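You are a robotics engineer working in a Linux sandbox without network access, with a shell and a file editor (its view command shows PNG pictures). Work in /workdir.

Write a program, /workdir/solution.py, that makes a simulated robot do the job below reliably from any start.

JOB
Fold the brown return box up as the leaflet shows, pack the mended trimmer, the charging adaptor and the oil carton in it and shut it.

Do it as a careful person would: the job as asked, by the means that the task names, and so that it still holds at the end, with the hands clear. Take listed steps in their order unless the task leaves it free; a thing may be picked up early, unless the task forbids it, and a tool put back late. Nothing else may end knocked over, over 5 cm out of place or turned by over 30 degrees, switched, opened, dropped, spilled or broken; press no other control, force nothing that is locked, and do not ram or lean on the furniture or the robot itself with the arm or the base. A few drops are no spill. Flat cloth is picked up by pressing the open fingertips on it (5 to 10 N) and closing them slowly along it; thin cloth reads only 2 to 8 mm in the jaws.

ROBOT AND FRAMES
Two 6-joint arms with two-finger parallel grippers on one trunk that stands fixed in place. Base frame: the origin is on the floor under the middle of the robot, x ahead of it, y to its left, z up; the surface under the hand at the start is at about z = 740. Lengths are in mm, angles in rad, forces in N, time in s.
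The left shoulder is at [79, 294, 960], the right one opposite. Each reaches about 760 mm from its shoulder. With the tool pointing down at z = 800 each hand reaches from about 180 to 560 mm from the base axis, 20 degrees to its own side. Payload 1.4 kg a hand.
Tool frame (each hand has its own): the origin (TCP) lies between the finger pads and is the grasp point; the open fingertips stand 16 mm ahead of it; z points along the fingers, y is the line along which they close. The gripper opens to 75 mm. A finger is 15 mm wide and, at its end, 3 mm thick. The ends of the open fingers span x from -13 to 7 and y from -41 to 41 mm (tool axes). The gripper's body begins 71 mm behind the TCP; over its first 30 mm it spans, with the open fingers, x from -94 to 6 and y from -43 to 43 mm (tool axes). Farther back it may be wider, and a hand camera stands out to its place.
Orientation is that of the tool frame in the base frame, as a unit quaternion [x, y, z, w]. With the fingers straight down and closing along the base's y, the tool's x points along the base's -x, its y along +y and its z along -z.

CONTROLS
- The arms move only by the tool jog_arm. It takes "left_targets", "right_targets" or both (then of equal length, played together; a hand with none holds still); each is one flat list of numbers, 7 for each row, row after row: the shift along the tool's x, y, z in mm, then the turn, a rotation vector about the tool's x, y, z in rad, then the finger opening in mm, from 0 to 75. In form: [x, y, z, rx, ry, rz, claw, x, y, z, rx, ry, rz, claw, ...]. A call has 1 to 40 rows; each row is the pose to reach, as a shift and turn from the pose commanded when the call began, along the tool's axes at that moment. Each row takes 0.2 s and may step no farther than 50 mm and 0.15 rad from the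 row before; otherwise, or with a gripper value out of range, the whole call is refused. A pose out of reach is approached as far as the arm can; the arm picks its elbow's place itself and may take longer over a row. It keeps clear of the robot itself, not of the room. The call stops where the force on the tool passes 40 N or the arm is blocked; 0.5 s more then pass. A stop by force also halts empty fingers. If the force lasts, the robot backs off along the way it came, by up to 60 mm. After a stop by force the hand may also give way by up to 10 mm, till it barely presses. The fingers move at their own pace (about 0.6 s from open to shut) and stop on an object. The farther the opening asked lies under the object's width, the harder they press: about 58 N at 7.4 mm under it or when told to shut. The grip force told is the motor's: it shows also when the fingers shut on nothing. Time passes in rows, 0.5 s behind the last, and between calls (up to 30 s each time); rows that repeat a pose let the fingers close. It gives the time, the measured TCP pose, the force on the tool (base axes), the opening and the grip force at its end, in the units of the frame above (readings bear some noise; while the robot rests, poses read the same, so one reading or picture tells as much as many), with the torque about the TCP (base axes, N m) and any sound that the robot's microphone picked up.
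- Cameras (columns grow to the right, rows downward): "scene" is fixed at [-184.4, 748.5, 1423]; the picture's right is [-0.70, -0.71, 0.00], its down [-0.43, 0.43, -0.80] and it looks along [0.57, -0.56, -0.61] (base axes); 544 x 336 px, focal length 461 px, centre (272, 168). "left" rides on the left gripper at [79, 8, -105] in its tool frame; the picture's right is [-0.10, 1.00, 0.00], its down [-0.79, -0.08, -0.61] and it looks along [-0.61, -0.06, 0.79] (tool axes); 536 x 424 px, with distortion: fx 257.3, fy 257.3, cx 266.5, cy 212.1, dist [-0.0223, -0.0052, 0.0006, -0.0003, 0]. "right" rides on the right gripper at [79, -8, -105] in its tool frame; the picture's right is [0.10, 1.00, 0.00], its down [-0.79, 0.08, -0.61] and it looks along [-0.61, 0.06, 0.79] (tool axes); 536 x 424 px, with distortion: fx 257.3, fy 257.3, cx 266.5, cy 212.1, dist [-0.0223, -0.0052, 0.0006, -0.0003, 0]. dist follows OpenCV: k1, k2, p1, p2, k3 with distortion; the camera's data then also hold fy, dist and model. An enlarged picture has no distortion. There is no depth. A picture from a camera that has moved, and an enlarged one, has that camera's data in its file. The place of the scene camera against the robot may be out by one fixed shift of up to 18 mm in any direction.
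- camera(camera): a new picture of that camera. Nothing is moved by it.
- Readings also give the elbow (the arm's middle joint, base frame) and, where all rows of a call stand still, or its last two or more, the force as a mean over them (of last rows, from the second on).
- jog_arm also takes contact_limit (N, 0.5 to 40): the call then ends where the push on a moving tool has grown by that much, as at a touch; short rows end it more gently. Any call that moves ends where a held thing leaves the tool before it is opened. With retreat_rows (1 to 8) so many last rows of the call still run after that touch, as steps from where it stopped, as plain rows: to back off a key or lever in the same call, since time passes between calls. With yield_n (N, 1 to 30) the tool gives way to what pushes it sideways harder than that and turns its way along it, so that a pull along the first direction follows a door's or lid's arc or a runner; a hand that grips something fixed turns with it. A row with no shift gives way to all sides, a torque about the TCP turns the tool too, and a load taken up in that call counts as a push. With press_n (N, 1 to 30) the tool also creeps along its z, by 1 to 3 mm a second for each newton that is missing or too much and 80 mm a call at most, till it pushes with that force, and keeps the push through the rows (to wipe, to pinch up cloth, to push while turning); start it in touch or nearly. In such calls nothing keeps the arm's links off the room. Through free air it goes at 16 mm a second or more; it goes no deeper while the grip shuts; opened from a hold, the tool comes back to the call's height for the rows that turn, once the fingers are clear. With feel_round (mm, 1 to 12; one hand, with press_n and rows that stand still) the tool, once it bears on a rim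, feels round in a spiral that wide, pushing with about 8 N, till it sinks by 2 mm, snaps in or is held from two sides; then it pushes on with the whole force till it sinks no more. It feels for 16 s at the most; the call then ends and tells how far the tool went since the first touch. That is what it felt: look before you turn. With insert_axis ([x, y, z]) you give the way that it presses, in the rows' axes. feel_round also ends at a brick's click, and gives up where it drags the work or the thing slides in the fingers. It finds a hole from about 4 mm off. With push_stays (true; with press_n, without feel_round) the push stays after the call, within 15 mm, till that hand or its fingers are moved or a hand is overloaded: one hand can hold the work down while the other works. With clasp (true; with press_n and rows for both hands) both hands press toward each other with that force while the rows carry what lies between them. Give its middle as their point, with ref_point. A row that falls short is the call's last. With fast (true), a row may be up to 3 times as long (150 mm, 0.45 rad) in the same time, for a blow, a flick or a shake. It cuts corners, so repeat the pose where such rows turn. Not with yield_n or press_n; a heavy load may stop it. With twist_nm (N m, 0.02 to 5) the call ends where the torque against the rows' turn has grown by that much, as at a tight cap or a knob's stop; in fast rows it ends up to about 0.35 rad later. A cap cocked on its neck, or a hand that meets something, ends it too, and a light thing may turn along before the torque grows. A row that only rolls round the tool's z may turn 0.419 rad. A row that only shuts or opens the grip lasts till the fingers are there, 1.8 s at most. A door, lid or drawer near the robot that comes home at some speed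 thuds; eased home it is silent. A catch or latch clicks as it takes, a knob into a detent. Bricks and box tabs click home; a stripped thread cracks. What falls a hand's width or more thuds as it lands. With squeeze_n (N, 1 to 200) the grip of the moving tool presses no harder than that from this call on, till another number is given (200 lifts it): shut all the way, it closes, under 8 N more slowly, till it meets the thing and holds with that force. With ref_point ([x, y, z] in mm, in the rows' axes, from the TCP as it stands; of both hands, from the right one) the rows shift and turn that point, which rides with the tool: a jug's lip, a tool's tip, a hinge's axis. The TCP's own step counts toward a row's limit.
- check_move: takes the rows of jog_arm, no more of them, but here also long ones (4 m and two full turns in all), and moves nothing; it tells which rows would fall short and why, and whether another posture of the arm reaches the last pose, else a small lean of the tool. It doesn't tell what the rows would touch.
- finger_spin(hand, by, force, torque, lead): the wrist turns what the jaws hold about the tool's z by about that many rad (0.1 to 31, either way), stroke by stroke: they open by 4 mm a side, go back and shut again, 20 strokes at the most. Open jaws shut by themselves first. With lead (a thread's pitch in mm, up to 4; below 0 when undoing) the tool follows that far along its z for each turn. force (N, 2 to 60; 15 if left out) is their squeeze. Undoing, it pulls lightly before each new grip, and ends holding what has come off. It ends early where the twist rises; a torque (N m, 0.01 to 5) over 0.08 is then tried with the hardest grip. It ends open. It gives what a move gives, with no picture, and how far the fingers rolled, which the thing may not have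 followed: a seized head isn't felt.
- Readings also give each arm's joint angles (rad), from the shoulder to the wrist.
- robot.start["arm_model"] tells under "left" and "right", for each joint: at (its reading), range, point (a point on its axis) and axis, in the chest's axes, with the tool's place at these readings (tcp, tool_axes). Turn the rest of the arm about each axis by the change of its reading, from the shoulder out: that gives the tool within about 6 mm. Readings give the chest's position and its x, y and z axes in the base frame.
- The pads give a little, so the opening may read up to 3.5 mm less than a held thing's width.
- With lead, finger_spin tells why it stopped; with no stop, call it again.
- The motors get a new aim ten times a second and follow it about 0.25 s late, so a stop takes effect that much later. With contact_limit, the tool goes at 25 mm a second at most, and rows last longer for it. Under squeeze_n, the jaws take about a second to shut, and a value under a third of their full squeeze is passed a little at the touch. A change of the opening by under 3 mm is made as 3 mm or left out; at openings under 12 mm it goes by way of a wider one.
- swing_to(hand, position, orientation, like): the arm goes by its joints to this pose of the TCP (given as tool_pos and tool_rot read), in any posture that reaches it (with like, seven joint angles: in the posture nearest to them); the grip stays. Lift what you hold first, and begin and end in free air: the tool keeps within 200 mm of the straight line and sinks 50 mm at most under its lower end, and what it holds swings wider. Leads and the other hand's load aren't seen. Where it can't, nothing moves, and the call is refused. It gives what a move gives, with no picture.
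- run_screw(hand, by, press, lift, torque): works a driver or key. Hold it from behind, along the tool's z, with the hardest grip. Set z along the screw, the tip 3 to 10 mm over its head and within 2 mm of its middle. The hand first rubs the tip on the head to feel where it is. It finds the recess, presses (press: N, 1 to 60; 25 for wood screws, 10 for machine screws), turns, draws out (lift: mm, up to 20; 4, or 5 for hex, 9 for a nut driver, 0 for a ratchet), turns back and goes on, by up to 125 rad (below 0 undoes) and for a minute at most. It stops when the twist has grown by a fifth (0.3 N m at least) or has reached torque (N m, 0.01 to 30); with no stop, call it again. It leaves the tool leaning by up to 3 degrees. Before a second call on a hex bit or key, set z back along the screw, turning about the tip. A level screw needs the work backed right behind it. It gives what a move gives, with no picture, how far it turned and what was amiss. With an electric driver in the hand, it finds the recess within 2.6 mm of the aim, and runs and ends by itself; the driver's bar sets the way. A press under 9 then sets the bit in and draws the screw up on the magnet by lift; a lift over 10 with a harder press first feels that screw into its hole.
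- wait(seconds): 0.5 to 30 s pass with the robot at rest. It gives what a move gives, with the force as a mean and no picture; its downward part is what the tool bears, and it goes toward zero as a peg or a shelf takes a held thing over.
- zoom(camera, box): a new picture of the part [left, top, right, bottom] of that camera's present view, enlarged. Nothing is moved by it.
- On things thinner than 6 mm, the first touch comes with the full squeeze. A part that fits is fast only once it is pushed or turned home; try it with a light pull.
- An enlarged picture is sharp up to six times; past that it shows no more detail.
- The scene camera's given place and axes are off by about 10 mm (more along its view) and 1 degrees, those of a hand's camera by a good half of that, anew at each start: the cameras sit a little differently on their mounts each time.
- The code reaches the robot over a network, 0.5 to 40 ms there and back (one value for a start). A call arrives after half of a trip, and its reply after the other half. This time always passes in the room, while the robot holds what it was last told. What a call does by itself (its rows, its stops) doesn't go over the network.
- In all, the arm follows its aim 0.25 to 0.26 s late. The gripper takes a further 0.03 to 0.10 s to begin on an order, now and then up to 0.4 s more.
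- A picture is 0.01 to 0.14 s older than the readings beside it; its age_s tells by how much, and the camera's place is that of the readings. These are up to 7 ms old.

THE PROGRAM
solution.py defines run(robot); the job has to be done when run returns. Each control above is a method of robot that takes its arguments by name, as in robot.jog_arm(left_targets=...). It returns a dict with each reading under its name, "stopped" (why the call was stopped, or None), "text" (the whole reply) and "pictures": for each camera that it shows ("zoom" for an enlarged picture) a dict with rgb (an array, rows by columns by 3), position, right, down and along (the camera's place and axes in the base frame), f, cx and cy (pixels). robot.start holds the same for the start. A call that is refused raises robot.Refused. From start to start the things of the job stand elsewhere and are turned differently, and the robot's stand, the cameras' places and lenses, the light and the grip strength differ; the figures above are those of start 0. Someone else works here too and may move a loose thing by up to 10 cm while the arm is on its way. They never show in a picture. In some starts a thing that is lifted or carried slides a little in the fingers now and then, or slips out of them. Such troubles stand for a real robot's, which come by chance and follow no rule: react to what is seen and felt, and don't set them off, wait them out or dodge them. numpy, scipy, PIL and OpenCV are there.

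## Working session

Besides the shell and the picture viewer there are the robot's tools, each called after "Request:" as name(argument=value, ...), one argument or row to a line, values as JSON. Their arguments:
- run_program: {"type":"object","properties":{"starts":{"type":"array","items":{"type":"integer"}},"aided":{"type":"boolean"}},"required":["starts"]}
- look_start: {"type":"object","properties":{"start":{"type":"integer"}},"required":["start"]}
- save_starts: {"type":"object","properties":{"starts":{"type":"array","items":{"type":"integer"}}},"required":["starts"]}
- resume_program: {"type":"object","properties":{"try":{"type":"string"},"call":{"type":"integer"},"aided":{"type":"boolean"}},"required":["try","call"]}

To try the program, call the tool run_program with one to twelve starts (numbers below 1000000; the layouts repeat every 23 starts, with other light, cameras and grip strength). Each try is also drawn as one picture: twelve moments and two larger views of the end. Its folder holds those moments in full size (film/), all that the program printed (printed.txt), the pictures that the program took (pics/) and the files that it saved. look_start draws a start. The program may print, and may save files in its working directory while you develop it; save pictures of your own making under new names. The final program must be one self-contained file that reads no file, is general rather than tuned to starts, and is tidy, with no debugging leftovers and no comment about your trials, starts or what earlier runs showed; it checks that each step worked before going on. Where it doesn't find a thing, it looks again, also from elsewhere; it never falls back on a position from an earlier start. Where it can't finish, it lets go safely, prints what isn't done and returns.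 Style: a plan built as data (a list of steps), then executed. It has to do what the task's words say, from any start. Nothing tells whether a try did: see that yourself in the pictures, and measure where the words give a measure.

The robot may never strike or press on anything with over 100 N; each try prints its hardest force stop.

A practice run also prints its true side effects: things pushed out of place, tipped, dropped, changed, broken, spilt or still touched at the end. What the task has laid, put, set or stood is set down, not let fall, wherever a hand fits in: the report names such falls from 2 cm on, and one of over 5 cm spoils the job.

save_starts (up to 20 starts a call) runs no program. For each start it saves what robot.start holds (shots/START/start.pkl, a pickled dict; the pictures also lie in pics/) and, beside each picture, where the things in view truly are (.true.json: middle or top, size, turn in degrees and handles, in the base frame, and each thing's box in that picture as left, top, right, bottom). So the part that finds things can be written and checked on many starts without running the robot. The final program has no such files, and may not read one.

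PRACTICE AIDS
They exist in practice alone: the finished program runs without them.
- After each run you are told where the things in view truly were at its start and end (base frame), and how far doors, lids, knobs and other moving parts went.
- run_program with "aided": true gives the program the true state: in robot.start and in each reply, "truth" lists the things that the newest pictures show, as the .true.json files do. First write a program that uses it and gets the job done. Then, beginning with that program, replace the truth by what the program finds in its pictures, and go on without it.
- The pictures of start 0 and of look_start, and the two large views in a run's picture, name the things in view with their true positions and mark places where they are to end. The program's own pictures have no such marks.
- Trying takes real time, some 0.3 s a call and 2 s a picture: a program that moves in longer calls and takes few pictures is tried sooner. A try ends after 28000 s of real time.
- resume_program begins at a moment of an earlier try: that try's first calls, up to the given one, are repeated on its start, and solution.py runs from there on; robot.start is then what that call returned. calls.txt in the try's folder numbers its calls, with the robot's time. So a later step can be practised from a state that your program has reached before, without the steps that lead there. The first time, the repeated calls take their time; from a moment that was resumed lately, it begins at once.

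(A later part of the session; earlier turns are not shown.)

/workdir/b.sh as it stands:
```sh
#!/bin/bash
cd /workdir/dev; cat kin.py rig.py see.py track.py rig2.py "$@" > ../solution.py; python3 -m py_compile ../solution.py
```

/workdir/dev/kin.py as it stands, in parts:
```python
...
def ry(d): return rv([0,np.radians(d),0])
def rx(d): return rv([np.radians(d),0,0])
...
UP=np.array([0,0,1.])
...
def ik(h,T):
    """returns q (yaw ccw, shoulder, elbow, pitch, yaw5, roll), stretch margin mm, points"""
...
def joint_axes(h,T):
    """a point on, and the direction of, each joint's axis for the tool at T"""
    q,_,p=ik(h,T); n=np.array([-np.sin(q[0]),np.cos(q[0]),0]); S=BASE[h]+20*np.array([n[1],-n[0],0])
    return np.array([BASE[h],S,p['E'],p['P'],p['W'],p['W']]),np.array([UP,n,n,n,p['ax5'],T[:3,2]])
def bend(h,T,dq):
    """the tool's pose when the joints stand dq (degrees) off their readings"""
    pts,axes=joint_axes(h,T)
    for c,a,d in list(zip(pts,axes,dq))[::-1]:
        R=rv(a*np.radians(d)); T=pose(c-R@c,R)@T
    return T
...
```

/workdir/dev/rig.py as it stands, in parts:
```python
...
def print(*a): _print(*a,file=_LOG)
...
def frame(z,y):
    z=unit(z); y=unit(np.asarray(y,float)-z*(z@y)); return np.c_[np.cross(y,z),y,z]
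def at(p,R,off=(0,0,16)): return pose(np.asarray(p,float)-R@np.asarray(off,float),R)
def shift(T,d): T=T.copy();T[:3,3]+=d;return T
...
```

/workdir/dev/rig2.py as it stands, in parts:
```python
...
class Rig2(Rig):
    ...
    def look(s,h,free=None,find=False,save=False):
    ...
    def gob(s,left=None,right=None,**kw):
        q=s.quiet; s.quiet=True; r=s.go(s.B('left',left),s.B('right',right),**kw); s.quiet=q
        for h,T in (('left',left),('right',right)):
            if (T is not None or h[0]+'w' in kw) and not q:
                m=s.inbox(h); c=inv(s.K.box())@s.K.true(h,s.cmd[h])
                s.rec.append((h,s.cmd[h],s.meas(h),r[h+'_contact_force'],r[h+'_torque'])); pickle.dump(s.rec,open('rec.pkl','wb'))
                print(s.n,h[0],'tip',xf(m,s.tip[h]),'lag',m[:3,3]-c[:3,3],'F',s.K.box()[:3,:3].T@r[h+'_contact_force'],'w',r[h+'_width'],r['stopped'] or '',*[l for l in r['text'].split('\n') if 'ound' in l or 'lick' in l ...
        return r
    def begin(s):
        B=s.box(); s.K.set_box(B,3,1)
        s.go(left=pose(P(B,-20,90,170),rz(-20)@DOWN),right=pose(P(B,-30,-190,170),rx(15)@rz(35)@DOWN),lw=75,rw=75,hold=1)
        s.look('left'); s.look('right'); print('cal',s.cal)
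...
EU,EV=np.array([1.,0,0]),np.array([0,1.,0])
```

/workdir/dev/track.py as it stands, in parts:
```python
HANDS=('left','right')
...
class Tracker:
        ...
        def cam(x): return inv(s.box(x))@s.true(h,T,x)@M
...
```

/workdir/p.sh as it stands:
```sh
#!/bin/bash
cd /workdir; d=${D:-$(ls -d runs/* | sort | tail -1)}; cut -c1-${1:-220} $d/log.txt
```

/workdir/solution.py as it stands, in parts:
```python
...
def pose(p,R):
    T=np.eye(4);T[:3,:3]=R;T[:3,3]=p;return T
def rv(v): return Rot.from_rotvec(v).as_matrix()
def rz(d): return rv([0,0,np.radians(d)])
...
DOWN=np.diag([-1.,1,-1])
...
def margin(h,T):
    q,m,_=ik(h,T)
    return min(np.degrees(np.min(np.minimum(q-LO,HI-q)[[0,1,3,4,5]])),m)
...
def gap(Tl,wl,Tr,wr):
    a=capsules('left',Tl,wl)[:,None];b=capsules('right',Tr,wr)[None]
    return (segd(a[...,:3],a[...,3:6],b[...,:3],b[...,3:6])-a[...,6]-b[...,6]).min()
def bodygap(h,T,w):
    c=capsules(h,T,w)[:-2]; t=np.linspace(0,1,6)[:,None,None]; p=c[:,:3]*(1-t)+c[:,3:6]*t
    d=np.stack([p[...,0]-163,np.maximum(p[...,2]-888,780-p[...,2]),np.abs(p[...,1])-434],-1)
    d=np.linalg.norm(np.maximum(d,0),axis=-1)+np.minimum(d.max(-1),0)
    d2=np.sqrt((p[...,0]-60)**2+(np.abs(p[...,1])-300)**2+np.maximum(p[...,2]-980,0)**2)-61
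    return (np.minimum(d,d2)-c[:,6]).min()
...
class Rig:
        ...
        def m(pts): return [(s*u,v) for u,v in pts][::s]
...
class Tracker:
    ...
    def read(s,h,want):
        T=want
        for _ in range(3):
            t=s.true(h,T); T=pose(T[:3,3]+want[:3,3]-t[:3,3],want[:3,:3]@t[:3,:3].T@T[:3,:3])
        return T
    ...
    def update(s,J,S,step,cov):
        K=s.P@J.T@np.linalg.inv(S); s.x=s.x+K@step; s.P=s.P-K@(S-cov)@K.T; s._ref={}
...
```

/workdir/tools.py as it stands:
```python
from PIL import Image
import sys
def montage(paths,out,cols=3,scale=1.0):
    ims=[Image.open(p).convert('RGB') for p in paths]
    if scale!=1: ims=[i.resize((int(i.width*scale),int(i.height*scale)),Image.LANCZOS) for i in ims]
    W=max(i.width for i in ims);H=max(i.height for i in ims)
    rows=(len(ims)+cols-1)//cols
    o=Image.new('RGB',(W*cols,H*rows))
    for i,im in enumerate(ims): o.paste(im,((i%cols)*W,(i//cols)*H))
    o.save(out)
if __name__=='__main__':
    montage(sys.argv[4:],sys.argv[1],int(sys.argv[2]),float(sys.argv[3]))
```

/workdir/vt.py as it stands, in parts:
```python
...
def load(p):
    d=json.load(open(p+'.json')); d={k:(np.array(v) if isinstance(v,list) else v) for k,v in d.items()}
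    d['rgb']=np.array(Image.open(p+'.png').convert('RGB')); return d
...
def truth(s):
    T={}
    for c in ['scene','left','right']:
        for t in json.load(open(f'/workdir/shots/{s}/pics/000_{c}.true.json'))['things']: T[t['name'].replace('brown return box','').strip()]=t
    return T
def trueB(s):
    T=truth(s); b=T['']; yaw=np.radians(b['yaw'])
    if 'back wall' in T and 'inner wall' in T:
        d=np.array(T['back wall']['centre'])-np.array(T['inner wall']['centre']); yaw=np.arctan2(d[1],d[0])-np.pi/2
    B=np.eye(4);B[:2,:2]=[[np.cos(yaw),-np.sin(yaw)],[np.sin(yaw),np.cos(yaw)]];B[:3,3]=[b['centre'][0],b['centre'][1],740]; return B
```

Request:
run_program(
  starts=[1],
  aided=true,
)

```text
start 1: the program ran to its end; ended at 79 s after 50 calls; force stops 1, the hardest at 40 N; side effects: return box is still touched; picture: runs/018_start1/film.png
truly, at the start (base frame, mm): brown return box middle [450.0, 99.0, 741.0], turned 2.0 degrees; mended trimmer middle [507.0, -148.0, 752.0], turned 16.0 degrees; brown return box inside top [450.0, 100.0, 743.0], turned 2.0 degrees; charging adaptor middle [376.0, -335.0, 752.0], turned 177.0 degrees; oil carton middle [569.0, -307.0, 752.0], turned -99.0 degrees; brown return box left front ear middle [327.0, -18.0, 741.0], turned to -0.0 degrees (shut 90.0, open 0.0); brown return box left side middle [323.0, 94.0, 741.0], turned to 0.0 degrees (shut 90.0, open 0.0); brown return box left back ear middle [320.0, 206.0, 741.0], turned to 0.0 degrees (shut 90.0, open 0.0); brown return box front wall middle [454.0, -14.0, 741.0], turned to -0.0 degrees (shut 90.0, open 0.0); brown return box wall top middle [455.0, -43.0, 741.0], turned to -0.0 degrees (shut 90.0, open 0.0); brown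 return box inner wall middle [456.0, -71.0, 741.0], turned to -0.0 degrees (shut 90.0, open 0.0); brown return box back wall middle [447.0, 211.0, 741.0], turned to -0.0 degrees (shut 90.0, open 0.0); brown return box left lid wing middle [326.0, 317.0, 741.0], turned to 0.0 degrees (shut 90.0, open 0.0); brown return box right front ear middle [581.0, -9.0, 741.0], turned to -0.0 degrees (shut 90.0, open 0.0); brown return box right side middle [578.0, 103.0, 741.0], turned to 0.0 degrees (shut 90.0, open 0.0); brown return box lid middle [443.0, 318.0, 741.0], turned to 0.0 degrees (shut 90.0, open 0.0)
truly, at the end (base frame, mm): brown return box middle [474.0, 99.0, 741.0], turned 6.0 degrees; mended trimmer middle [507.0, -148.0, 752.0], turned 16.0 degrees; brown return box inside top [474.0, 100.0, 743.0], turned 6.0 degrees; charging adaptor middle [376.0, -335.0, 752.0], turned 177.0 degrees; oil carton middle [569.0, -307.0, 752.0], turned -99.0 degrees; brown return box left side middle [347.0, 86.0, 741.0], turned to 0.0 degrees (shut 90.0, open 0.0); brown return box back wall middle [462.0, 210.0, 741.0], turned to 0.0 degrees (shut 90.0, open 0.0); brown return box right side middle [600.0, 112.0, 742.0], turned to 0.2 degrees (shut 90.0, open 0.0); brown return box left front ear middle [359.0, -26.0, 742.0], turned to 0.0 degrees (shut 90.0, open 0.0); brown return box front wall middle [485.0, -13.0, 742.0], turned to 0.0 degrees (shut 90.0, open 0.0); brown return box left back ear middle [336.0, 197.0, 742.0], turned to 0.1 degrees (shut 90.0, open 0.0); brown return box wall top middle [488.0, -42.0, 742.0], turned to -0.0 degrees (shut 90.0, open 0.0); brown return box right back ear middle [589.0, 223.0, 742.0], turned to 0.0 degrees (shut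 90.0, open 0.0); brown return box right front ear middle [612.0, 0.0, 742.0], turned to 0.0 degrees (shut 90.0, open 0.0); brown return box inner wall middle [491.0, -70.0, 742.0], turned to -0.0 degrees (shut 90.0, open 0.0); brown return box lid middle [451.0, 317.0, 741.0], turned to -0.0 degrees (shut 90.0, open 0.0)
truly, parts that move: brown return box left front ear turns from 90 (shut) to 0 (open) degrees: -0 at the start, -0 to -0 on the way, 0 at the end; brown return box left side turns from 90 (shut) to 0 (open) degrees: 0 at the start, 0 to 0 on the way, 0 at the end; brown return box left back ear turns from 90 (shut) to 0 (open) degrees: 0 at the start, 0 to 0.1 on the way, 0.1 at the end; brown return box front wall turns from 90 (shut) to 0 (open) degrees: -0 at the start, -0 to -0 on the way, 0 at the end; brown return box wall top turns from 90 (shut) to 0 (open) degrees: -0 at the start, -0 to -0 on the way, -0 at the end; brown return box inner wall turns from 90 (shut) to 0 (open) degrees: -0 at the start, -0 to -0 on the way, -0 at the end; brown return box back wall turns from 90 (shut) to 0 (open) degrees: -0 at the start, -0 to -0 on the way, 0 at the end; brown return box left lid wing turns from 90 (shut) to 0 (open) degrees: 0 at the start, 0 to 0 on the way, 0 at the end
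```

```bash
cd /workdir; ./p.sh | tail -n +13
```

```text
7 t4.5   box ([450.0, 99.0, 741.0], 2.0, 0) 
   look r ok 171 198 step [-3.1 -4.9  0.1  0.7  0.8  0. ] box [449.6  99.8   2.3] tip [-159.4  -11.4   46.8] z [0.33, 0.44, -0.84]
8 l tip [27.3  2.9 -0.4] lag [ 42.4 -49.2  76. ] F [ 0.7 -1.6 22.7] w 0.0 
====== 10 12
9 r tip [-160.4   -9.5   17.3] lag [1.4 0.4 2.5] F [-0.2 -0.5 -0.2] w 75.0 
10 t9.8   box ([450.0, 99.0, 741.0], 2.0, 0) 
   look r ok 148 188 step [-0.3 -0.8 -3.2  0.   0.1 -0.2] box [449.7 101.9   2.1] tip [-160.5  -12.7   17.9] z [0.18, 0.46, -0.87]
11 r tip [-162.5  -12.8    6.4] lag [4.1 5.4 8.5] F [ 0.2 -2.   2.7] w 74.8 
12 t11.3   box ([450.0, 99.0, 741.0], 2.0, 0) 
   look r ok 146 195 step [-0.7 -0.6 -0.5 -0.1 -0.1 -0.1] box [449.6 102.1   2. ] tip [-161.6  -13.4    6.5] z [0.17, 0.46, -0.87]
13 r tip [-153.5  -15.     7.3] lag [0. 0. 0.] F [-1.9  0.8  0.6] w 75.0 stopped in row 20 (left hand): the force on the tool passed its limit at 40 N (the readings are from after the stop); the commanded pose is now the
14 t15.8   box ([452.0, 99.0, 741.0], 2.0, 0) 
15 r tip [-56.2  -0.5  46.7] lag [ 4.9 -2.5  1.9] F [-0.4 -0.3  0.5] w 75.0 
16 t23.3   box ([464.0, 98.0, 741.0], 4.0, 0) 
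17 r tip [-53.1   1.2  50. ] lag [ 4.7 -3.8 -2.5] F [ 0.2 -0.6 -0.8] w 75.0 
18 t24.9   box ([464.0, 98.0, 741.0], 4.0, 0) 
19 r tip [-50.3   0.5  56.5] lag [ 5.2 -2.8 -0.7] F [-0.8  0.1 -0.7] w 75.0 
20 t26.2   box ([464.0, 98.0, 741.0], 4.0, 0) 
====== 30 8
21 r tip [-151.3  -10.6   17.2] lag [ 9.5 -0.6  3.2] F [ 2.   3.3 -1.1] w 75.0 
22 t27.9   box ([464.0, 98.0, 741.0], 4.0, 0) 
   look r ok 118 189 step [3.5 2.3 4.7 0.1 0.5 0.3] box [452.7  97.2   1.9] tip [-154.9   -4.6   15.2] z [0.52, 0.4, -0.75]
23 r tip [-154.6  -10.7    5.7] lag [11.6  7.9 10. ] F [-1.4  1.4  5.1] w 74.8 
24 t29.4   box ([464.0, 98.0, 741.0], 4.0, 0) 
   look r ok 106 208 step [ 0.4 -0.  -0.3  0.  -0.3 -0.2] box [452.6  97.4   2. ] tip [-154.4  -10.9    5.9] z [0.53, 0.4, -0.75]
25 r tip [-109.6  -19.8   18.9] lag [ 1.2 -3.5 -1.8] F [-0.6  0.4  0.5] w 75.0 
26 t32.8   box ([474.0, 98.0, 741.0], 6.0, 0) 
27 r tip [-96.8  -9.1  36.1] lag [ 5.3 -3.6 -1.1] F [-0.1 -0.4 -0.4] w 75.0 
28 t35.1   box ([474.0, 98.0, 741.0], 6.0, 0) 
29 r tip [-92.7  -4.9  45.2] lag [ 5.1 -3.5 -1.3] F [ 0.8 -0.7 -0.3] w 75.0 
30 t36.8   box ([474.0, 98.0, 741.0], 6.0, 0) 
31 r tip [-89.5  -4.2  52.6] lag [ 5.  -3.  -1.2] F [-0.6  0.7 -1.4] w 75.0 
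32 t38.4   box ([474.0, 98.0, 741.0], 6.0, 0) 
====== 30 12
33 r tip [-152.3  -11.7   16.7] lag [ 8.3 -2.   2.8] F [-0.9 -2.1  2.6] w 75.0 
34 t39.9   box ([474.0, 99.0, 741.0], 6.0, 0) 
   look r ok 108 193 step [ 2.6 -0.2 -2.6 -0.   0.1  0.4] box [455.7  99.4   2. ] tip [-155.6  -13.5   16.3] z [0.53, 0.4, -0.74]
35 r tip [-155.5  -15.3    5.4] lag [10.8  3.3  9.8] F [-1.8 -0.9  4.4] w 74.8 
36 t41.4   box ([474.0, 99.0, 741.0], 6.0, 0) 
   look r ok 119 209 step [ 0.7  0.5 -0.2 -0.   0.  -0.2] box [456.4  99.3   1.9] tip [-156.4  -15.2    5.6] z [0.53, 0.39, -0.76]
37 r tip [-81.9 -19.6  37.3] lag [ 5.8 -1.9  3.6] F [-0.2  0.2 -0.6] w 75.0 
38 t45.7   box ([474.0, 99.0, 741.0], 6.0, 0) 
39 r tip [-75.2 -12.7  49.2] lag [ 5.1 -3.8 -0.7] F [0.5 0.6 0.5] w 75.0 
40 t48.1   box ([474.0, 99.0, 741.0], 6.0, 0) 
41 r tip [-73.1 -10.1  56.1] lag [ 3.8 -4.1 -2.2] F [-0.1 -1.  -0.9] w 75.0 
42 t49.8   box ([474.0, 99.0, 741.0], 6.0, 0) 
43 r tip [-71.4 -10.6  61.9] lag [ 3.7 -3.1 -1.1] F [-0.4  0.8 -0.7] w 75.0 
44 t51.2   box ([474.0, 99.0, 741.0], 6.0, 0) 
45 r tip [-151.8  -12.    41.6] lag [ 7.1 -2.6  3.1] F [-1.  -2.4 -0.6] w 75.0 
46 t52.7   box ([474.0, 99.0, 741.0], 6.0, 0) 
47 t52.7   box ([474.0, 99.0, 741.0], 6.0, 0) 
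48 t52.7   box ([474.0, 99.0, 741.0], 6.0, 0) 
```

```bash
cd /workdir; sed -n 12,18p runs/018_start1/calls.txt | cut -c1-400; ls runs/018_start1/film; python3 tools.py tmp/m.png 2 1.2 $(ls runs/018_start1/film/*.png | sed -n 2,3p)
```

```text
12 11.4 s camera
13 15.8 s jog_arm
14 15.8 s camera
15 23.3 s jog_arm
16 23.3 s camera
17 24.9 s jog_arm
18 24.9 s camera
00_0s.png
01_0s.png
02_8s.png
03_16s.png
04_23s.png
05_29s.png
06_35s.png
07_41s.png
08_48s.png
09_58s.png
10_79s.png
11_79s.png
```

View /workdir/tmp/m.png

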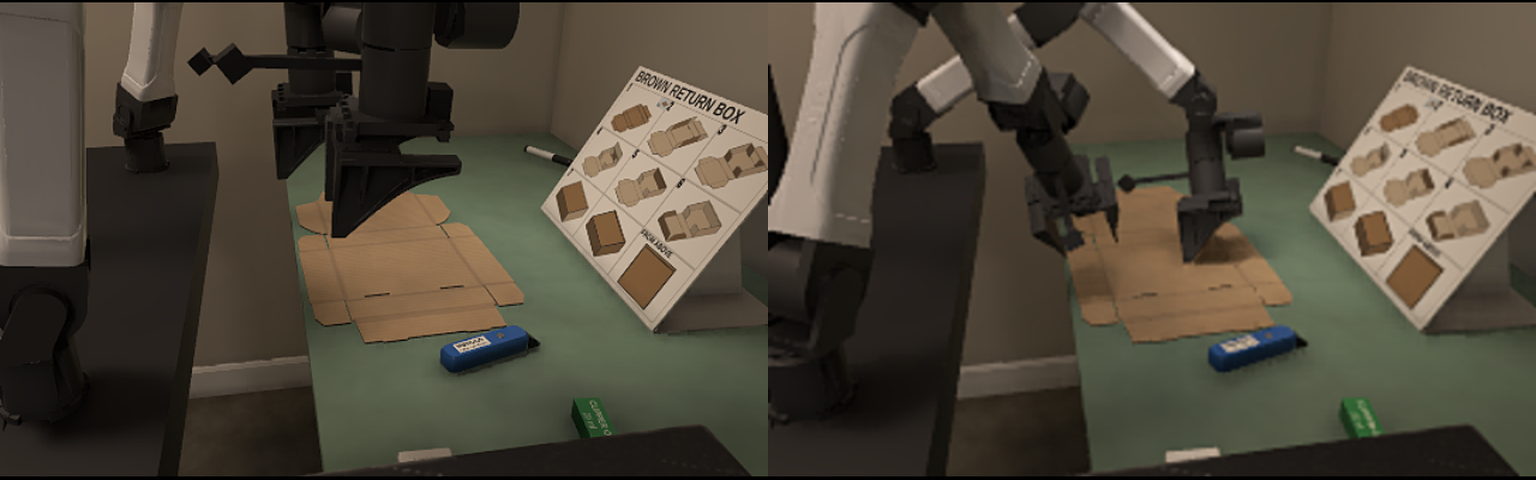

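```bash
cd /workdir; cat > dev/e9.py <<'E'
def run(robot):
    g=Rig2(robot); g.begin(); tip=(0,37.5,16); g.tip={h:tip for h in HANDS}; S={'left':1,'right':-1}
    def T(h,u,z,v=0,deg=7):
        a=np.radians(deg); s=S[h]
        return at([s*u,v,z],rx(-s*15)@frame(-UP*np.cos(a)-s*EU*np.sin(a),s*EU),tip)
    def both(f,**kw): return g.gob(**{h:f(h) for h in HANDS},**kw)
    def F(h,n,z): return [-S[h]*n,0,z]
    both(lambda h:T(h,163,40),hold=1); g.look('left');g.look('right')
    both(lambda h:T(h,163,15),hold=1); g.look('left');g.look('right')
    both(lambda h:[T(h,162,5),(T(h,162,5),F(h,0,-2),tip)],step=10,hold=1); g.look('left');g.look('right')
    both(lambda h:(T(h,153,5),F(h,3,-1.5),tip),step=5,hold=1)
    both(lambda h:(T(h,153,5),F(h,10,-1),tip),step=5,hold=1); g.cam('right')
    N=10
    for f in (2,3.5,5,6,6,6,6,6,6,6):
        th={'left':np.radians(g.ang['far']+3),'right':np.radians(g.ang['near']+3)}
        both(lambda h:(T(h,101.5+51.5*np.cos(th[h]),5+51.5*np.sin(th[h])),F(h,N*np.cos(th[h])+f*np.sin(th[h]),f*np.cos(th[h])-N*np.sin(th[h])),tip),step=3,hold=2)
        g.cam('right')
        if f>4 and min(g.ang['far'],g.ang['near'])<.5 or max(g.ang['far'],g.ang['near'])>70: break
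    both(lambda h:T(h,165,60)); g.cam('right'); robot.wait(seconds=5); g.cam('right'); robot.wait(seconds=20); g.cam('right')
E
./b.sh e9.py
```

```text
(no output)
```

Request:
run_program(
  starts=[9],
  aided=true,
)

```text
start 9: the program crashed; ended at 3 s after 4 calls; force stops 0; side effects: none; picture: runs/019_start9/film.png
truly, at the start (base frame, mm): brown return box middle [387.0, 118.0, 741.0], turned -7.0 degrees; mended trimmer middle [516.0, -151.0, 752.0], turned -147.0 degrees; brown return box inside top [387.0, 120.0, 743.0], turned -7.0 degrees; charging adaptor middle [517.0, -331.0, 752.0], turned -91.0 degrees; oil carton middle [275.0, -158.0, 752.0], turned -47.0 degrees; brown return box left side middle [261.0, 133.0, 741.0], turned to 0.0 degrees (shut 90.0, open 0.0); brown return box left front ear middle [248.0, 22.0, 741.0], turned to -0.0 degrees (shut 90.0, open 0.0); brown return box front wall middle [374.0, 7.0, 741.0], turned to -0.0 degrees (shut 90.0, open 0.0); brown return box left back ear middle [274.0, 244.0, 741.0], turned to 0.0 degrees (shut 90.0, open 0.0); brown return box wall top middle [371.0, -22.0, 741.0], turned to -0.0 degrees (shut 90.0, open 0.0); brown return box inner wall middle [367.0, -50.0, 741.0], turned to -0.0 degrees (shut 90.0, open 0.0); brown return box back wall middle [400.0, 230.0, 741.0], turned to -0.0 degrees (shut 90.0, open 0.0); brown return box right side middle [513.0, 104.0, 741.0], turned to 0.0 degrees (shut 90.0, open 0.0); brown return box right front ear middle [500.0, -8.0, 741.0], turned to -0.0 degrees (shut 90.0, open 0.0); brown return box left lid wing middle [297.0, 353.0, 741.0], turned to 0.0 degrees (shut 90.0, open 0.0); brown return box lid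 middle [413.0, 336.0, 741.0], turned to 0.0 degrees (shut 90.0, open 0.0)
truly, at the end (base frame, mm): brown return box middle [387.0, 118.0, 741.0], turned -7.0 degrees; mended trimmer middle [516.0, -151.0, 752.0], turned -147.0 degrees; brown return box inside top [387.0, 120.0, 743.0], turned -7.0 degrees; charging adaptor middle [517.0, -331.0, 752.0], turned -91.0 degrees; oil carton middle [275.0, -158.0, 752.0], turned -47.0 degrees; brown return box back wall middle [400.0, 230.0, 741.0], turned to -0.0 degrees (shut 90.0, open 0.0); brown return box inner wall middle [367.0, -50.0, 741.0], turned to -0.0 degrees (shut 90.0, open 0.0); brown return box wall top middle [371.0, -22.0, 741.0], turned to -0.0 degrees (shut 90.0, open 0.0); brown return box front wall middle [374.0, 7.0, 741.0], turned to -0.0 degrees (shut 90.0, open 0.0); brown return box left back ear middle [274.0, 244.0, 741.0], turned to 0.0 degrees (shut 90.0, open 0.0); brown return box left front ear middle [248.0, 22.0, 741.0], turned to -0.0 degrees (shut 90.0, open 0.0); brown return box left side middle [261.0, 133.0, 741.0], turned to 0.0 degrees (shut 90.0, open 0.0); brown return box lid middle [413.0, 336.0, 741.0], turned to 0.0 degrees (shut 90.0, open 0.0); brown return box right back ear middle [526.0, 215.0, 741.0], turned to 0.0 degrees (shut 90.0, open 0.0); brown return box left lid wing middle [297.0, 353.0, 741.0], turned to 0.0 degrees (shut 90.0, open 0.0); brown return box right side middle [513.0, 104.0, 741.0], turned to 0.0 degrees (shut 90.0, open 0.0)
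truly, parts that move: brown return box left side turns from 90 (shut) to 0 (open) degrees: 0 at the start, 0 to 0 on the way, 0 at the end; brown return box left front ear turns from 90 (shut) to 0 (open) degrees: -0 at the start, -0 to -0 on the way, -0 at the end; brown return box front wall turns from 90 (shut) to 0 (open) degrees: -0 at the start, -0 to -0 on the way, -0 at the end; brown return box left back ear turns from 90 (shut) to 0 (open) degrees: 0 at the start, 0 to 0 on the way, 0 at the end; brown return box wall top turns from 90 (shut) to 0 (open) degrees: -0 at the start, -0 to -0 on the way, -0 at the end; brown return box inner wall turns from 90 (shut) to 0 (open) degrees: -0 at the start, -0 to -0 on the way, -0 at the end; brown return box back wall turns from 90 (shut) to 0 (open) degrees: -0 at the start, -0 to -0 on the way, -0 at the end; brown return box right side turns from 90 (shut) to 0 (open) degrees: 0 at the start, 0 to 0 on the way, 0 at the end
Traceback (most recent call last):
  File "solution.py", line 494, in run
    both(lambda h:T(h,163,40),hold=1); g.look('left');g.look('right')
    ~~~~^^^^^^^^^^^^^^^^^^^^^^^^^^^^^
  File "solution.py", line 492, in both
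    def both(f,**kw): return g.gob(**{h:f(h) for h in HANDS},**kw)
                             ~~~~~^^^^^^^^^^^^^^^^^^^^^^^^^^^^^^^^
  File "solution.py", line 464, in gob
    q=s.quiet; s.quiet=True; r=s.go(s.B('left',left),s.B('right',right),**kw); s.quiet=q
                               ~~~~^^^^^^^^^^^^^^^^^^^^^^^^^^^^^^^^^^^^^^^^^^
  File "solution.py", line 124, in go
    if m<-0.5: raise RuntimeError(f'margin {h} {m} {np.degrees(ik(h,rows[h][-1])[0])}')
               ^^^^^^^^^^^^^^^^^^^^^^^^^^^^^^^^^^^^^^^^^^^^^^^^^^^^^^^^^^^^^^^^^^^^^^^^
RuntimeError: margin left -7.093028507889812 [-21.6  81.2  13.8  93.2  73.8  81.5]
```

```bash
cd /workdir; ./p.sh 150 | tail -n +15
```

```text
(no output)
```

```bash
cd /workdir; cat > dry.py <<'E'
import sys,os,pickle,numpy as np
from vt import trueB,truth
s=int(sys.argv[1]); src=open('/workdir/solution.py').read(); start=pickle.load(open(f'shots/{s}/start.pkl','rb')); B=trueB(s)
os.makedirs('tmp/dry',exist_ok=True); os.chdir('tmp/dry'); N={}; exec(src,N); globals().update({k:v for k,v in N.items() if k not in('print','B','s')})
class Mock:
    def __init__(m): m.start=start; m.r=dict(start,stopped=None,text=''); m.n=0
    def T(m,h): return pose(m.r[h+'_tool_pos'],Rot.from_quat(m.r[h+'_tool_rot']).as_matrix())
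    def jog_arm(m,**k):
        m.n+=1; T0={h:m.T(h) for h in HANDS}; T=dict(T0); w={h:m.r[h+'_width'] for h in HANDS}; rows={h:np.reshape(k[h+'_targets'],(-1,7)) for h in HANDS if h+'_targets' in k}; worst=[99,99,99]
        for i in range(len(list(rows.values())[0])):
            for h in rows: r=rows[h][i]; T[h]=T0[h]@pose(r[:3],rv(r[3:6])); w[h]=r[6]
            worst=np.minimum(worst,[gap(T['left'],w['left'],T['right'],w['right']),min(bodygap(h,T[h],w[h]) for h in rows),min(margin(h,T[h]) for h in rows)])
        if worst[0]<18 or worst[1]<12 or worst[2]<5:
            f=sys._getframe()
            while f.f_back and f.f_back.f_code.co_name!='run': f=f.f_back
            print('line',src.split('\n')[f.f_back.f_lineno-1].strip()[:70],'| gap,body,margin',worst.round())
        m.r=dict(m.r)
        for h in HANDS: m.r[h+'_tool_pos']=T[h][:3,3]; m.r[h+'_tool_rot']=Rot.from_matrix(T[h][:3,:3]).as_quat(); m.r[h+'_width']=w[h]
        return m.r
    def wait(m,**k): return m.r
    def zoom(m,**k): return {}
class Ang(dict):
    def __missing__(d,k): return 30.
def cam(g,c): g.ang=Ang(g.ang); g.T={k:v for k,v in truth_.items()}; return {}
truth_=truth(s)
Rig2.cam=cam; Rig2.look=lambda g,h,*a,**k: cam(g,h) or True; Rig2.box=lambda g:B
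N['NOCHECK']=True; N['run'](Mock()); print('dry ok')
E
sed -i "s/if m<-0.5: raise/if m<-0.5 and 'NOCHECK' not in globals(): raise/" dev/rig.py
cat > dev/e8.py <<'E'
def run(robot):
    g=Rig2(robot); g.begin(); tip=g.tip['right']=(0,37.5,16)
    def T(u,z,deg=10,v=-10):
        a=np.radians(deg)
        return at([u,v,z],rx(20)@frame(-UP*np.cos(a)+EU*np.sin(a),-EU),tip)
    L=at([30,0,0],rx(-30)@rz(-20)@DOWN)
    g.gob(left=shift(L,[0,0,30]),lw=0,right=T(-162,30),hold=1)
    g.look('left');g.look('right')
    g.gob(left=[shift(L,[0,0,6]),(shift(L,[0,0,6]),[0,0,-17])],step=10,hold=1)
    g.gob(right=[T(-162,6),(T(-162,6),[0,0,-2],tip)],step=10,hold=1); g.look('right')
    N=9
    g.gob(right=(T(-153,6),[N,0,-1.5],tip),step=5,hold=2,lw=0); g.cam('right')
    for f in (2,4,5,6,7,7,7,7,7,7,7,7):
        t=np.radians(g.ang['near']+3)
        g.gob(right=(T(-101.5-51.5*np.cos(t),6+51.5*np.sin(t)),[N*np.cos(t)+f*np.sin(t),0,-N*np.sin(t)+f*np.cos(t)],tip),step=3,hold=2)
        g.cam('right')
        if f>4 and g.ang['near']<.5 or g.ang['near']>75: break
    g.gob(right=T(-160,50),lw=0); g.cam('right'); robot.wait(seconds=5); g.cam('right'); robot.wait(seconds=20); g.cam('right')
E
./b.sh e8.py; timeout 100 python3 dry.py 1
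```

```text
dry ok
```

Request:
run_program(
  starts=[1],
  aided=true,
)

```text
start 1: the program ran to its end; ended at 47 s after 24 calls; force stops 0; side effects: return box is still touched; picture: runs/020_start1/film.png
truly, at the start (base frame, mm): brown return box middle [450.0, 99.0, 741.0], turned 2.0 degrees; mended trimmer middle [507.0, -148.0, 752.0], turned 16.0 degrees; brown return box inside top [450.0, 100.0, 743.0], turned 2.0 degrees; charging adaptor middle [376.0, -335.0, 752.0], turned 177.0 degrees; oil carton middle [569.0, -307.0, 752.0], turned -99.0 degrees; brown return box left front ear middle [327.0, -18.0, 741.0], turned to -0.0 degrees (shut 90.0, open 0.0); brown return box left side middle [323.0, 94.0, 741.0], turned to 0.0 degrees (shut 90.0, open 0.0); brown return box left back ear middle [320.0, 206.0, 741.0], turned to 0.0 degrees (shut 90.0, open 0.0); brown return box front wall middle [454.0, -14.0, 741.0], turned to -0.0 degrees (shut 90.0, open 0.0); brown return box wall top middle [455.0, -43.0, 741.0], turned to -0.0 degrees (shut 90.0, open 0.0); brown return box inner wall middle [456.0, -71.0, 741.0], turned to -0.0 degrees (shut 90.0, open 0.0); brown return box back wall middle [447.0, 211.0, 741.0], turned to -0.0 degrees (shut 90.0, open 0.0); brown return box left lid wing middle [326.0, 317.0, 741.0], turned to 0.0 degrees (shut 90.0, open 0.0); brown return box right front ear middle [581.0, -9.0, 741.0], turned to -0.0 degrees (shut 90.0, open 0.0); brown return box right side middle [578.0, 103.0, 741.0], turned to 0.0 degrees (shut 90.0, open 0.0); brown return box lid middle [443.0, 318.0, 741.0], turned to 0.0 degrees (shut 90.0, open 0.0)
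truly, at the end (base frame, mm): brown return box middle [458.0, 100.0, 741.0], turned 2.0 degrees; mended trimmer middle [507.0, -148.0, 752.0], turned 16.0 degrees; brown return box inside top [458.0, 102.0, 743.0], turned 2.0 degrees; charging adaptor middle [376.0, -335.0, 752.0], turned 177.0 degrees; oil carton middle [569.0, -307.0, 752.0], turned -99.0 degrees; brown return box left side middle [331.0, 97.0, 742.0], turned to 0.2 degrees (shut 90.0, open 0.0); brown return box right side middle [585.0, 104.0, 742.0], turned to 0.2 degrees (shut 90.0, open 0.0); brown return box back wall middle [455.0, 212.0, 741.0], turned to 0.0 degrees (shut 90.0, open 0.0); brown return box left front ear middle [334.0, -16.0, 742.0], turned to 0.0 degrees (shut 90.0, open 0.0); brown return box front wall middle [461.0, -12.0, 742.0], turned to 0.0 degrees (shut 90.0, open 0.0); brown return box right back ear middle [582.0, 215.0, 742.0], turned to 0.2 degrees (shut 90.0, open 0.0); brown return box left back ear middle [328.0, 208.0, 742.0], turned to 0.0 degrees (shut 90.0, open 0.0); brown return box wall top middle [462.0, -41.0, 742.0], turned to -0.0 degrees (shut 90.0, open 0.0); brown return box right front ear middle [588.0, -9.0, 742.0], turned to 0.0 degrees (shut 90.0, open 0.0); brown return box inner wall middle [463.0, -69.0, 742.0], turned to -0.0 degrees (shut 90.0, open 0.0); brown return box lid middle [452.0, 319.0, 741.0], turned to -0.0 degrees (shut 90.0, open 0.0)
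truly, parts that move: brown return box left front ear turns from 90 (shut) to 0 (open) degrees: -0 at the start, -0 to -0 on the way, 0 at the end; brown return box left side turns from 90 (shut) to 0 (open) degrees: 0 at the start, 0 to 2.9 on the way, 0.2 at the end; brown return box left back ear turns from 90 (shut) to 0 (open) degrees: 0 at the start, 0 to 0 on the way, 0 at the end; brown return box front wall turns from 90 (shut) to 0 (open) degrees: -0 at the start, -0 to -0 on the way, 0 at the end; brown return box wall top turns from 90 (shut) to 0 (open) degrees: -0 at the start, -0 to -0 on the way, -0 at the end; brown return box inner wall turns from 90 (shut) to 0 (open) degrees: -0 at the start, -0 to -0 on the way, -0 at the end; brown return box back wall turns from 90 (shut) to 0 (open) degrees: -0 at the start, -0 to -0 on the way, 0 at the end; brown return box left lid wing turns from 90 (shut) to 0 (open) degrees: 0 at the start, 0 to 0 on the way, 0 at the end
```

```bash
cd /workdir; ./p.sh 150 | tail -n +14
```

```text
   look r ok 167 202 step [-4.4 -4.8 -0.9  0.5  0.9  0.3] box [449.7  99.9   2.2] tip [-159.2  -13.1   28.2] z [0.16, 0.33, -0.93]
8 l tip [27.9  3.1  1.4] lag [ 26.8 -31.5  53.8] F [ 0.7 -1.  15.6] w 0.0 
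9 r tip [-162.4  -12.6    5. ] lag [3.5 4.3 6.1] F [ 0.4 -1.6  3. ] w 74.8 
10 t9.4   box ([450.0, 99.0, 741.0], 2.0, 0) 
   look r ok 148 187 step [-0.  -1.  -0.5 -0.1 -0.2 -0.1] box [449.6  99.9   2.2] tip [-161.8  -13.3    4.6] z [0.18, 0.33, -0.93]
11 l tip [28.1  3.1  1.3] lag [ 27.  -31.5  53.7] F [ 0.3 -1.4 16.1] w 0.0 
11 r tip [-146.1  -17.7    5.7] lag [-50.1  -8.6 -18.9] F [-7.8 -1.9  1.8] w 75.0 
12 t13.5   box ([451.0, 99.0, 741.0], 2.0, 0) 
13 r tip [-145.   -17.5    7.4] lag [-55.3 -17.2 -32.9] F [-8.4 -0.7 -0.9] w 75.0 
14 t15.8   box ([451.0, 99.0, 741.0], 2.0, 0) near=1.4
15 r tip [-143.5  -17.     9.1] lag [-58.5 -21.6 -40.7] F [-7.9 -1.2 -0.9] w 75.0 
16 t17.5   box ([452.0, 99.0, 741.0], 2.0, 0) near=2.9
17 r tip [-148.   -16.9   11.3] lag [0. 0. 0.] F [ 0.7  0.5 -1. ] w 75.0 stopped in row 5 (right hand): the arm was blocked (hand on something outside
18 t19.6   box ([458.0, 100.0, 741.0], 2.0, 0) 
19 l tip [35.9  0.8  6.5] lag [ 34.4 -33.6  58.8] F [0.  0.  0.3] w 0.0 
19 r tip [-149.    -8.6   48.4] lag [10.1  0.8 -0.4] F [ 2.1  1.9 -1.5] w 75.0 
20 t20.5   box ([458.0, 100.0, 741.0], 2.0, 0) 
21 t20.5   box ([458.0, 100.0, 741.0], 2.0, 0) 
22 t20.5   box ([458.0, 100.0, 741.0], 2.0, 0) 
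```

```bash
cd /workdir; cat > t7.py <<'E'
from dv import *
import glob
A=[];Tq=[]
for f in ('016_start9','017_start1','018_start1','020_start1','015_start4'):
    for h,c,m,F,M in pickle.load(open(f'runs/{f}/rec.pkl','rb')) if f[:3]!='015' else []:
        if np.allclose(c,m): continue
        pts,ax=joint_axes(h,m); sg=np.array([1,1,1,1,1,1.])
        tau=-((np.cross(m[:3,3]-pts,F)/1000+M)*ax).sum(1)
        dq=ik(h,c)[0]-ik(h,m)[0]
        e=np.sign([np.diff([ik(h,m)[0][j],ik(h,bend(h,m,np.eye(6)[j]*.1))[0][j]])[0] for j in range(6)])
        A.append(dq*e);Tq.append(tau)
        if f[:3]=='020' or np.linalg.norm(F)>15: print(f[:3],h[0],np.degrees(dq*e),tau,np.array(F),np.array(M))
A=np.array(A);Tq=np.array(Tq); k=(A*Tq).sum(0)/(A*A).sum(0); print(k,(Tq-A*k).std(0))
small=np.abs(A).max(1)<.05; print('free',np.degrees(A[small]).std(0),Tq[small].std(0))
E
timeout 100 python3 t7.py
```

```text
016 l [-0.04  5.91  3.04 -1.64 -7.33  1.84] [ 0.16  8.09  3.62 -0.45 -1.47  0.33] [-1.6  0.3 22. ] [-0.08 -0.09 -0.03]
017 l [  0.19   7.94   4.35   5.37 -10.85   2.42] [ 0.76 10.6   6.08  0.99 -2.03  0.59] [ 0.7 -2.3 25.9] [-0.04  0.06  0.02]
018 l [  0.26   7.43   3.64  -0.   -11.34   2.86] [ 0.52  9.95  5.13  0.02 -2.05  0.59] [ 0.8 -1.6 22.7] [-0.07  0.15  0.  ]
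020 l [ 0.27  0.57 -0.43  0.25  0.44 -0.03] [ 0.07  0.04  0.04 -0.   -0.02  0.01] [ 0.1 -0.2  0.1] [ 0.02  0.03 -0.01]
020 r [-0.11  0.45 -0.3   0.17 -0.05 -0.17] [ 0.36 -0.02 -0.34 -0.26 -0.14  0.01] [ 0.  -1.4  0.4] [-0.01  0.    0.  ]
020 l [ 0.23  5.2   2.3  -0.05 -7.21  1.99] [ 0.28  6.85  3.56  0.03 -1.38  0.41] [ 0.7 -1.  15.6] [-0.04  0.12  0.  ]
020 r [ 0.07  0.67  0.13  0.58 -0.03  0.17] [ 0.61  1.04  0.29 -0.15 -0.22  0.02] [ 0.5 -1.6  3. ] [-0.05  0.11  0.  ]
020 l [ 0.22  5.17  2.34 -0.03 -7.18  2.12] [ 0.52  7.04  3.61 -0.01 -1.51  0.43] [ 0.4 -1.4 16.1] [-0.06  0.12 -0.01]
020 r [-2.2  -0.06 -1.32 -7.09  5.85 -2.07] [-2.45 -0.43 -1.89 -1.4   0.94 -0.33] [-7.7 -2.2  1.8] [-0.06  0.23  0.04]
020 r [-2.07 -1.25 -1.77 -8.13  6.02 -1.75] [-3.12 -1.54 -2.4  -1.45  1.24 -0.32] [-8.4 -1.  -0.9] [-0.08  0.22  0.11]
020 r [-2.11 -1.94 -1.82 -9.07  5.83 -1.86] [-2.71 -1.55 -2.43 -1.48  1.05 -0.31] [-7.8 -1.5 -0.9] [-0.1   0.18  0.07]
020 l [ 0.01  5.54  2.77  0.87 -7.73  2.12] [ 0.01  0.17  0.1   0.04 -0.08 -0.01] [0.  0.  0.3] [-0.06 -0.02 -0.01]
020 r [ 0.41 -0.14 -0.44  2.26 -1.52  0.51] [ 0.25 -0.25  0.57  0.57 -0.04  0.07] [ 2.   2.  -1.5] [ 0.05 -0.03  0.01]
[69.35 65.75 68.42  8.48  9.11  6.9 ] [0.38 1.17 0.71 0.34 0.28 0.12]
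free [0.16 0.56 0.39 0.89 0.96 0.64] [0.35 0.77 0.65 0.34 0.13 0.05]
```

```bash
cd /workdir; cat > dev/e10.py <<'E'
def run(robot):
    g=Rig2(robot); g.begin(); tip=g.tip['right']=(0,-37.5,16); U=-123
    def T(v,z,deg=20): return at([U,v,z],rx(deg)@ry(-5)@DOWN,tip)
    L=at([U+10,60,0],rx(-20)@rz(-20)@DOWN)
    g.gob(left=shift(L,[0,0,30]),lw=0,right=T(-152,30),hold=1)
    g.look('left');g.look('right')
    g.gob(left=[shift(L,[0,0,5]),(shift(L,[0,0,5]),[0,0,-12])],step=10,hold=1)
    g.gob(right=[T(-152,5),(T(-152,5),[0,0,-2],tip)],step=10,hold=1); g.look('right')
    N=4
    g.gob(right=(T(-141,5),[0,N,-1.5],tip),step=5,hold=2); g.cam('right')
    for th in (5,12,20,30,40):
        t=np.radians(th); f=2
        g.gob(right=(T(-83.2-58*np.cos(t),5+58*np.sin(t)),[0,N*np.cos(t)+f*np.sin(t),-N*np.sin(t)+f*np.cos(t)],tip),step=3,hold=2)
        g.cam('right')
    def free():
        g.gob(right=T(-160,65),hold=3); print('FREE'); g.cam('right')
    free()
    if g.ang['near front ear']<3: return
    g.tip['right']=tip=(0,0,16)
    g.gob(right=T(-160,8,35),rw=0)
    g.gob(right=[T(-135,8,35),T(-115,28,35),T(-105,30,35)],step=4,hold=2); g.cam('right')
    for v,z in ((-92,30),(-80,35),(-62,33),(-52,18)):
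        g.gob(right=T(v,z,35),step=6,hold=2); g.cam('right')
        g.gob(right=T(min(v-35,-100),45,35),step=10,hold=2); print('FREE'); g.cam('right')
    g.gob(right=T(-160,60,35)); robot.wait(seconds=5); g.cam('right'); robot.wait(seconds=30); g.cam('right'); robot.wait(seconds=30); g.cam('right')
E
./b.sh e10.py; timeout 100 python3 dry.py 1
```

```text
dry ok
```

Request:
run_program(
  starts=[1],
  aided=true,
)

```text
start 1: the program ran to its end; ended at 111 s after 50 calls; force stops 0; side effects: return box left side is still touched; picture: runs/021_start1/film.png
truly, at the start (base frame, mm): brown return box middle [450.0, 99.0, 741.0], turned 2.0 degrees; mended trimmer middle [507.0, -148.0, 752.0], turned 16.0 degrees; brown return box inside top [450.0, 100.0, 743.0], turned 2.0 degrees; charging adaptor middle [376.0, -335.0, 752.0], turned 177.0 degrees; oil carton middle [569.0, -307.0, 752.0], turned -99.0 degrees; brown return box left front ear middle [327.0, -18.0, 741.0], turned to -0.0 degrees (shut 90.0, open 0.0); brown return box left side middle [323.0, 94.0, 741.0], turned to 0.0 degrees (shut 90.0, open 0.0); brown return box left back ear middle [320.0, 206.0, 741.0], turned to 0.0 degrees (shut 90.0, open 0.0); brown return box front wall middle [454.0, -14.0, 741.0], turned to -0.0 degrees (shut 90.0, open 0.0); brown return box wall top middle [455.0, -43.0, 741.0], turned to -0.0 degrees (shut 90.0, open 0.0); brown return box inner wall middle [456.0, -71.0, 741.0], turned to -0.0 degrees (shut 90.0, open 0.0); brown return box back wall middle [447.0, 211.0, 741.0], turned to -0.0 degrees (shut 90.0, open 0.0); brown return box left lid wing middle [326.0, 317.0, 741.0], turned to 0.0 degrees (shut 90.0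, open 0.0); brown return box right front ear middle [581.0, -9.0, 741.0], turned to -0.0 degrees (shut 90.0, open 0.0); brown return box right side middle [578.0, 103.0, 741.0], turned to 0.0 degrees (shut 90.0, open 0.0); brown return box lid middle [443.0, 318.0, 741.0], turned to 0.0 degrees (shut 90.0, open 0.0)
truly, at the end (base frame, mm): brown return box middle [449.0, 105.0, 741.0], turned 1.0 degrees; mended trimmer middle [507.0, -148.0, 752.0], turned 16.0 degrees; brown return box inside top [449.0, 106.0, 743.0], turned 1.0 degrees; charging adaptor middle [376.0, -335.0, 752.0], turned 177.0 degrees; oil carton middle [569.0, -307.0, 752.0], turned -99.0 degrees; brown return box left back ear middle [320.0, 214.0, 742.0], turned to 0.2 degrees (shut 90.0, open 0.0); brown return box left side middle [322.0, 103.0, 741.0], turned to -0.0 degrees (shut 90.0, open 0.0); brown return box left front ear middle [323.0, -9.0, 748.0], turned to 12.9 degrees (shut 90.0, open 0.0); brown return box back wall middle [447.0, 217.0, 741.0], turned to 0.1 degrees (shut 90.0, open 0.0); brown return box inner wall middle [451.0, -65.0, 742.0], turned to -0.0 degrees (shut 90.0, open 0.0); brown return box wall top middle [451.0, -36.0, 742.0], turned to -0.0 degrees (shut 90.0, open 0.0); brown return box front wall middle [450.0, -8.0, 742.0], turned to 0.0 degrees (shut 90.0, open 0.0); brown return box left lid wing middle [328.0, 325.0, 741.0], turned to 0.0 degrees (shut 90.0, open 0.0); brown return box lid middle [445.0, 324.0, 742.0], turned to -0.0 degrees (shut 90.0, open 0.0); brown return box right back ear middle [574.0, 218.0, 741.0], turned to 0.0 degrees (shut 90.0, open 0.0); brown return box right side middle [576.0, 107.0, 742.0], turned to -0.0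 degrees (shut 90.0, open 0.0)
truly, parts that move: brown return box left front ear turns from 90 (shut) to 0 (open) degrees: -0 at the start, -0 to 35.1 on the way, 12.9 at the end; brown return box left side turns from 90 (shut) to 0 (open) degrees: 0 at the start, 0 to 0 on the way, -0 at the end; brown return box left back ear turns from 90 (shut) to 0 (open) degrees: 0 at the start, 0 to 0.2 on the way, 0.2 at the end; brown return box front wall turns from 90 (shut) to 0 (open) degrees: -0 at the start, -0 to -0 on the way, 0 at the end; brown return box wall top turns from 90 (shut) to 0 (open) degrees: -0 at the start, -0 to -0 on the way, -0 at the end; brown return box inner wall turns from 90 (shut) to 0 (open) degrees: -0 at the start, -0 to -0 on the way, -0 at the end; brown return box back wall turns from 90 (shut) to 0 (open) degrees: -0 at the start, -0 to 0.1 on the way, 0.1 at the end; brown return box left lid wing turns from 90 (shut) to 0 (open) degrees: 0 at the start, 0 to 0 on the way, 0 at the end
```

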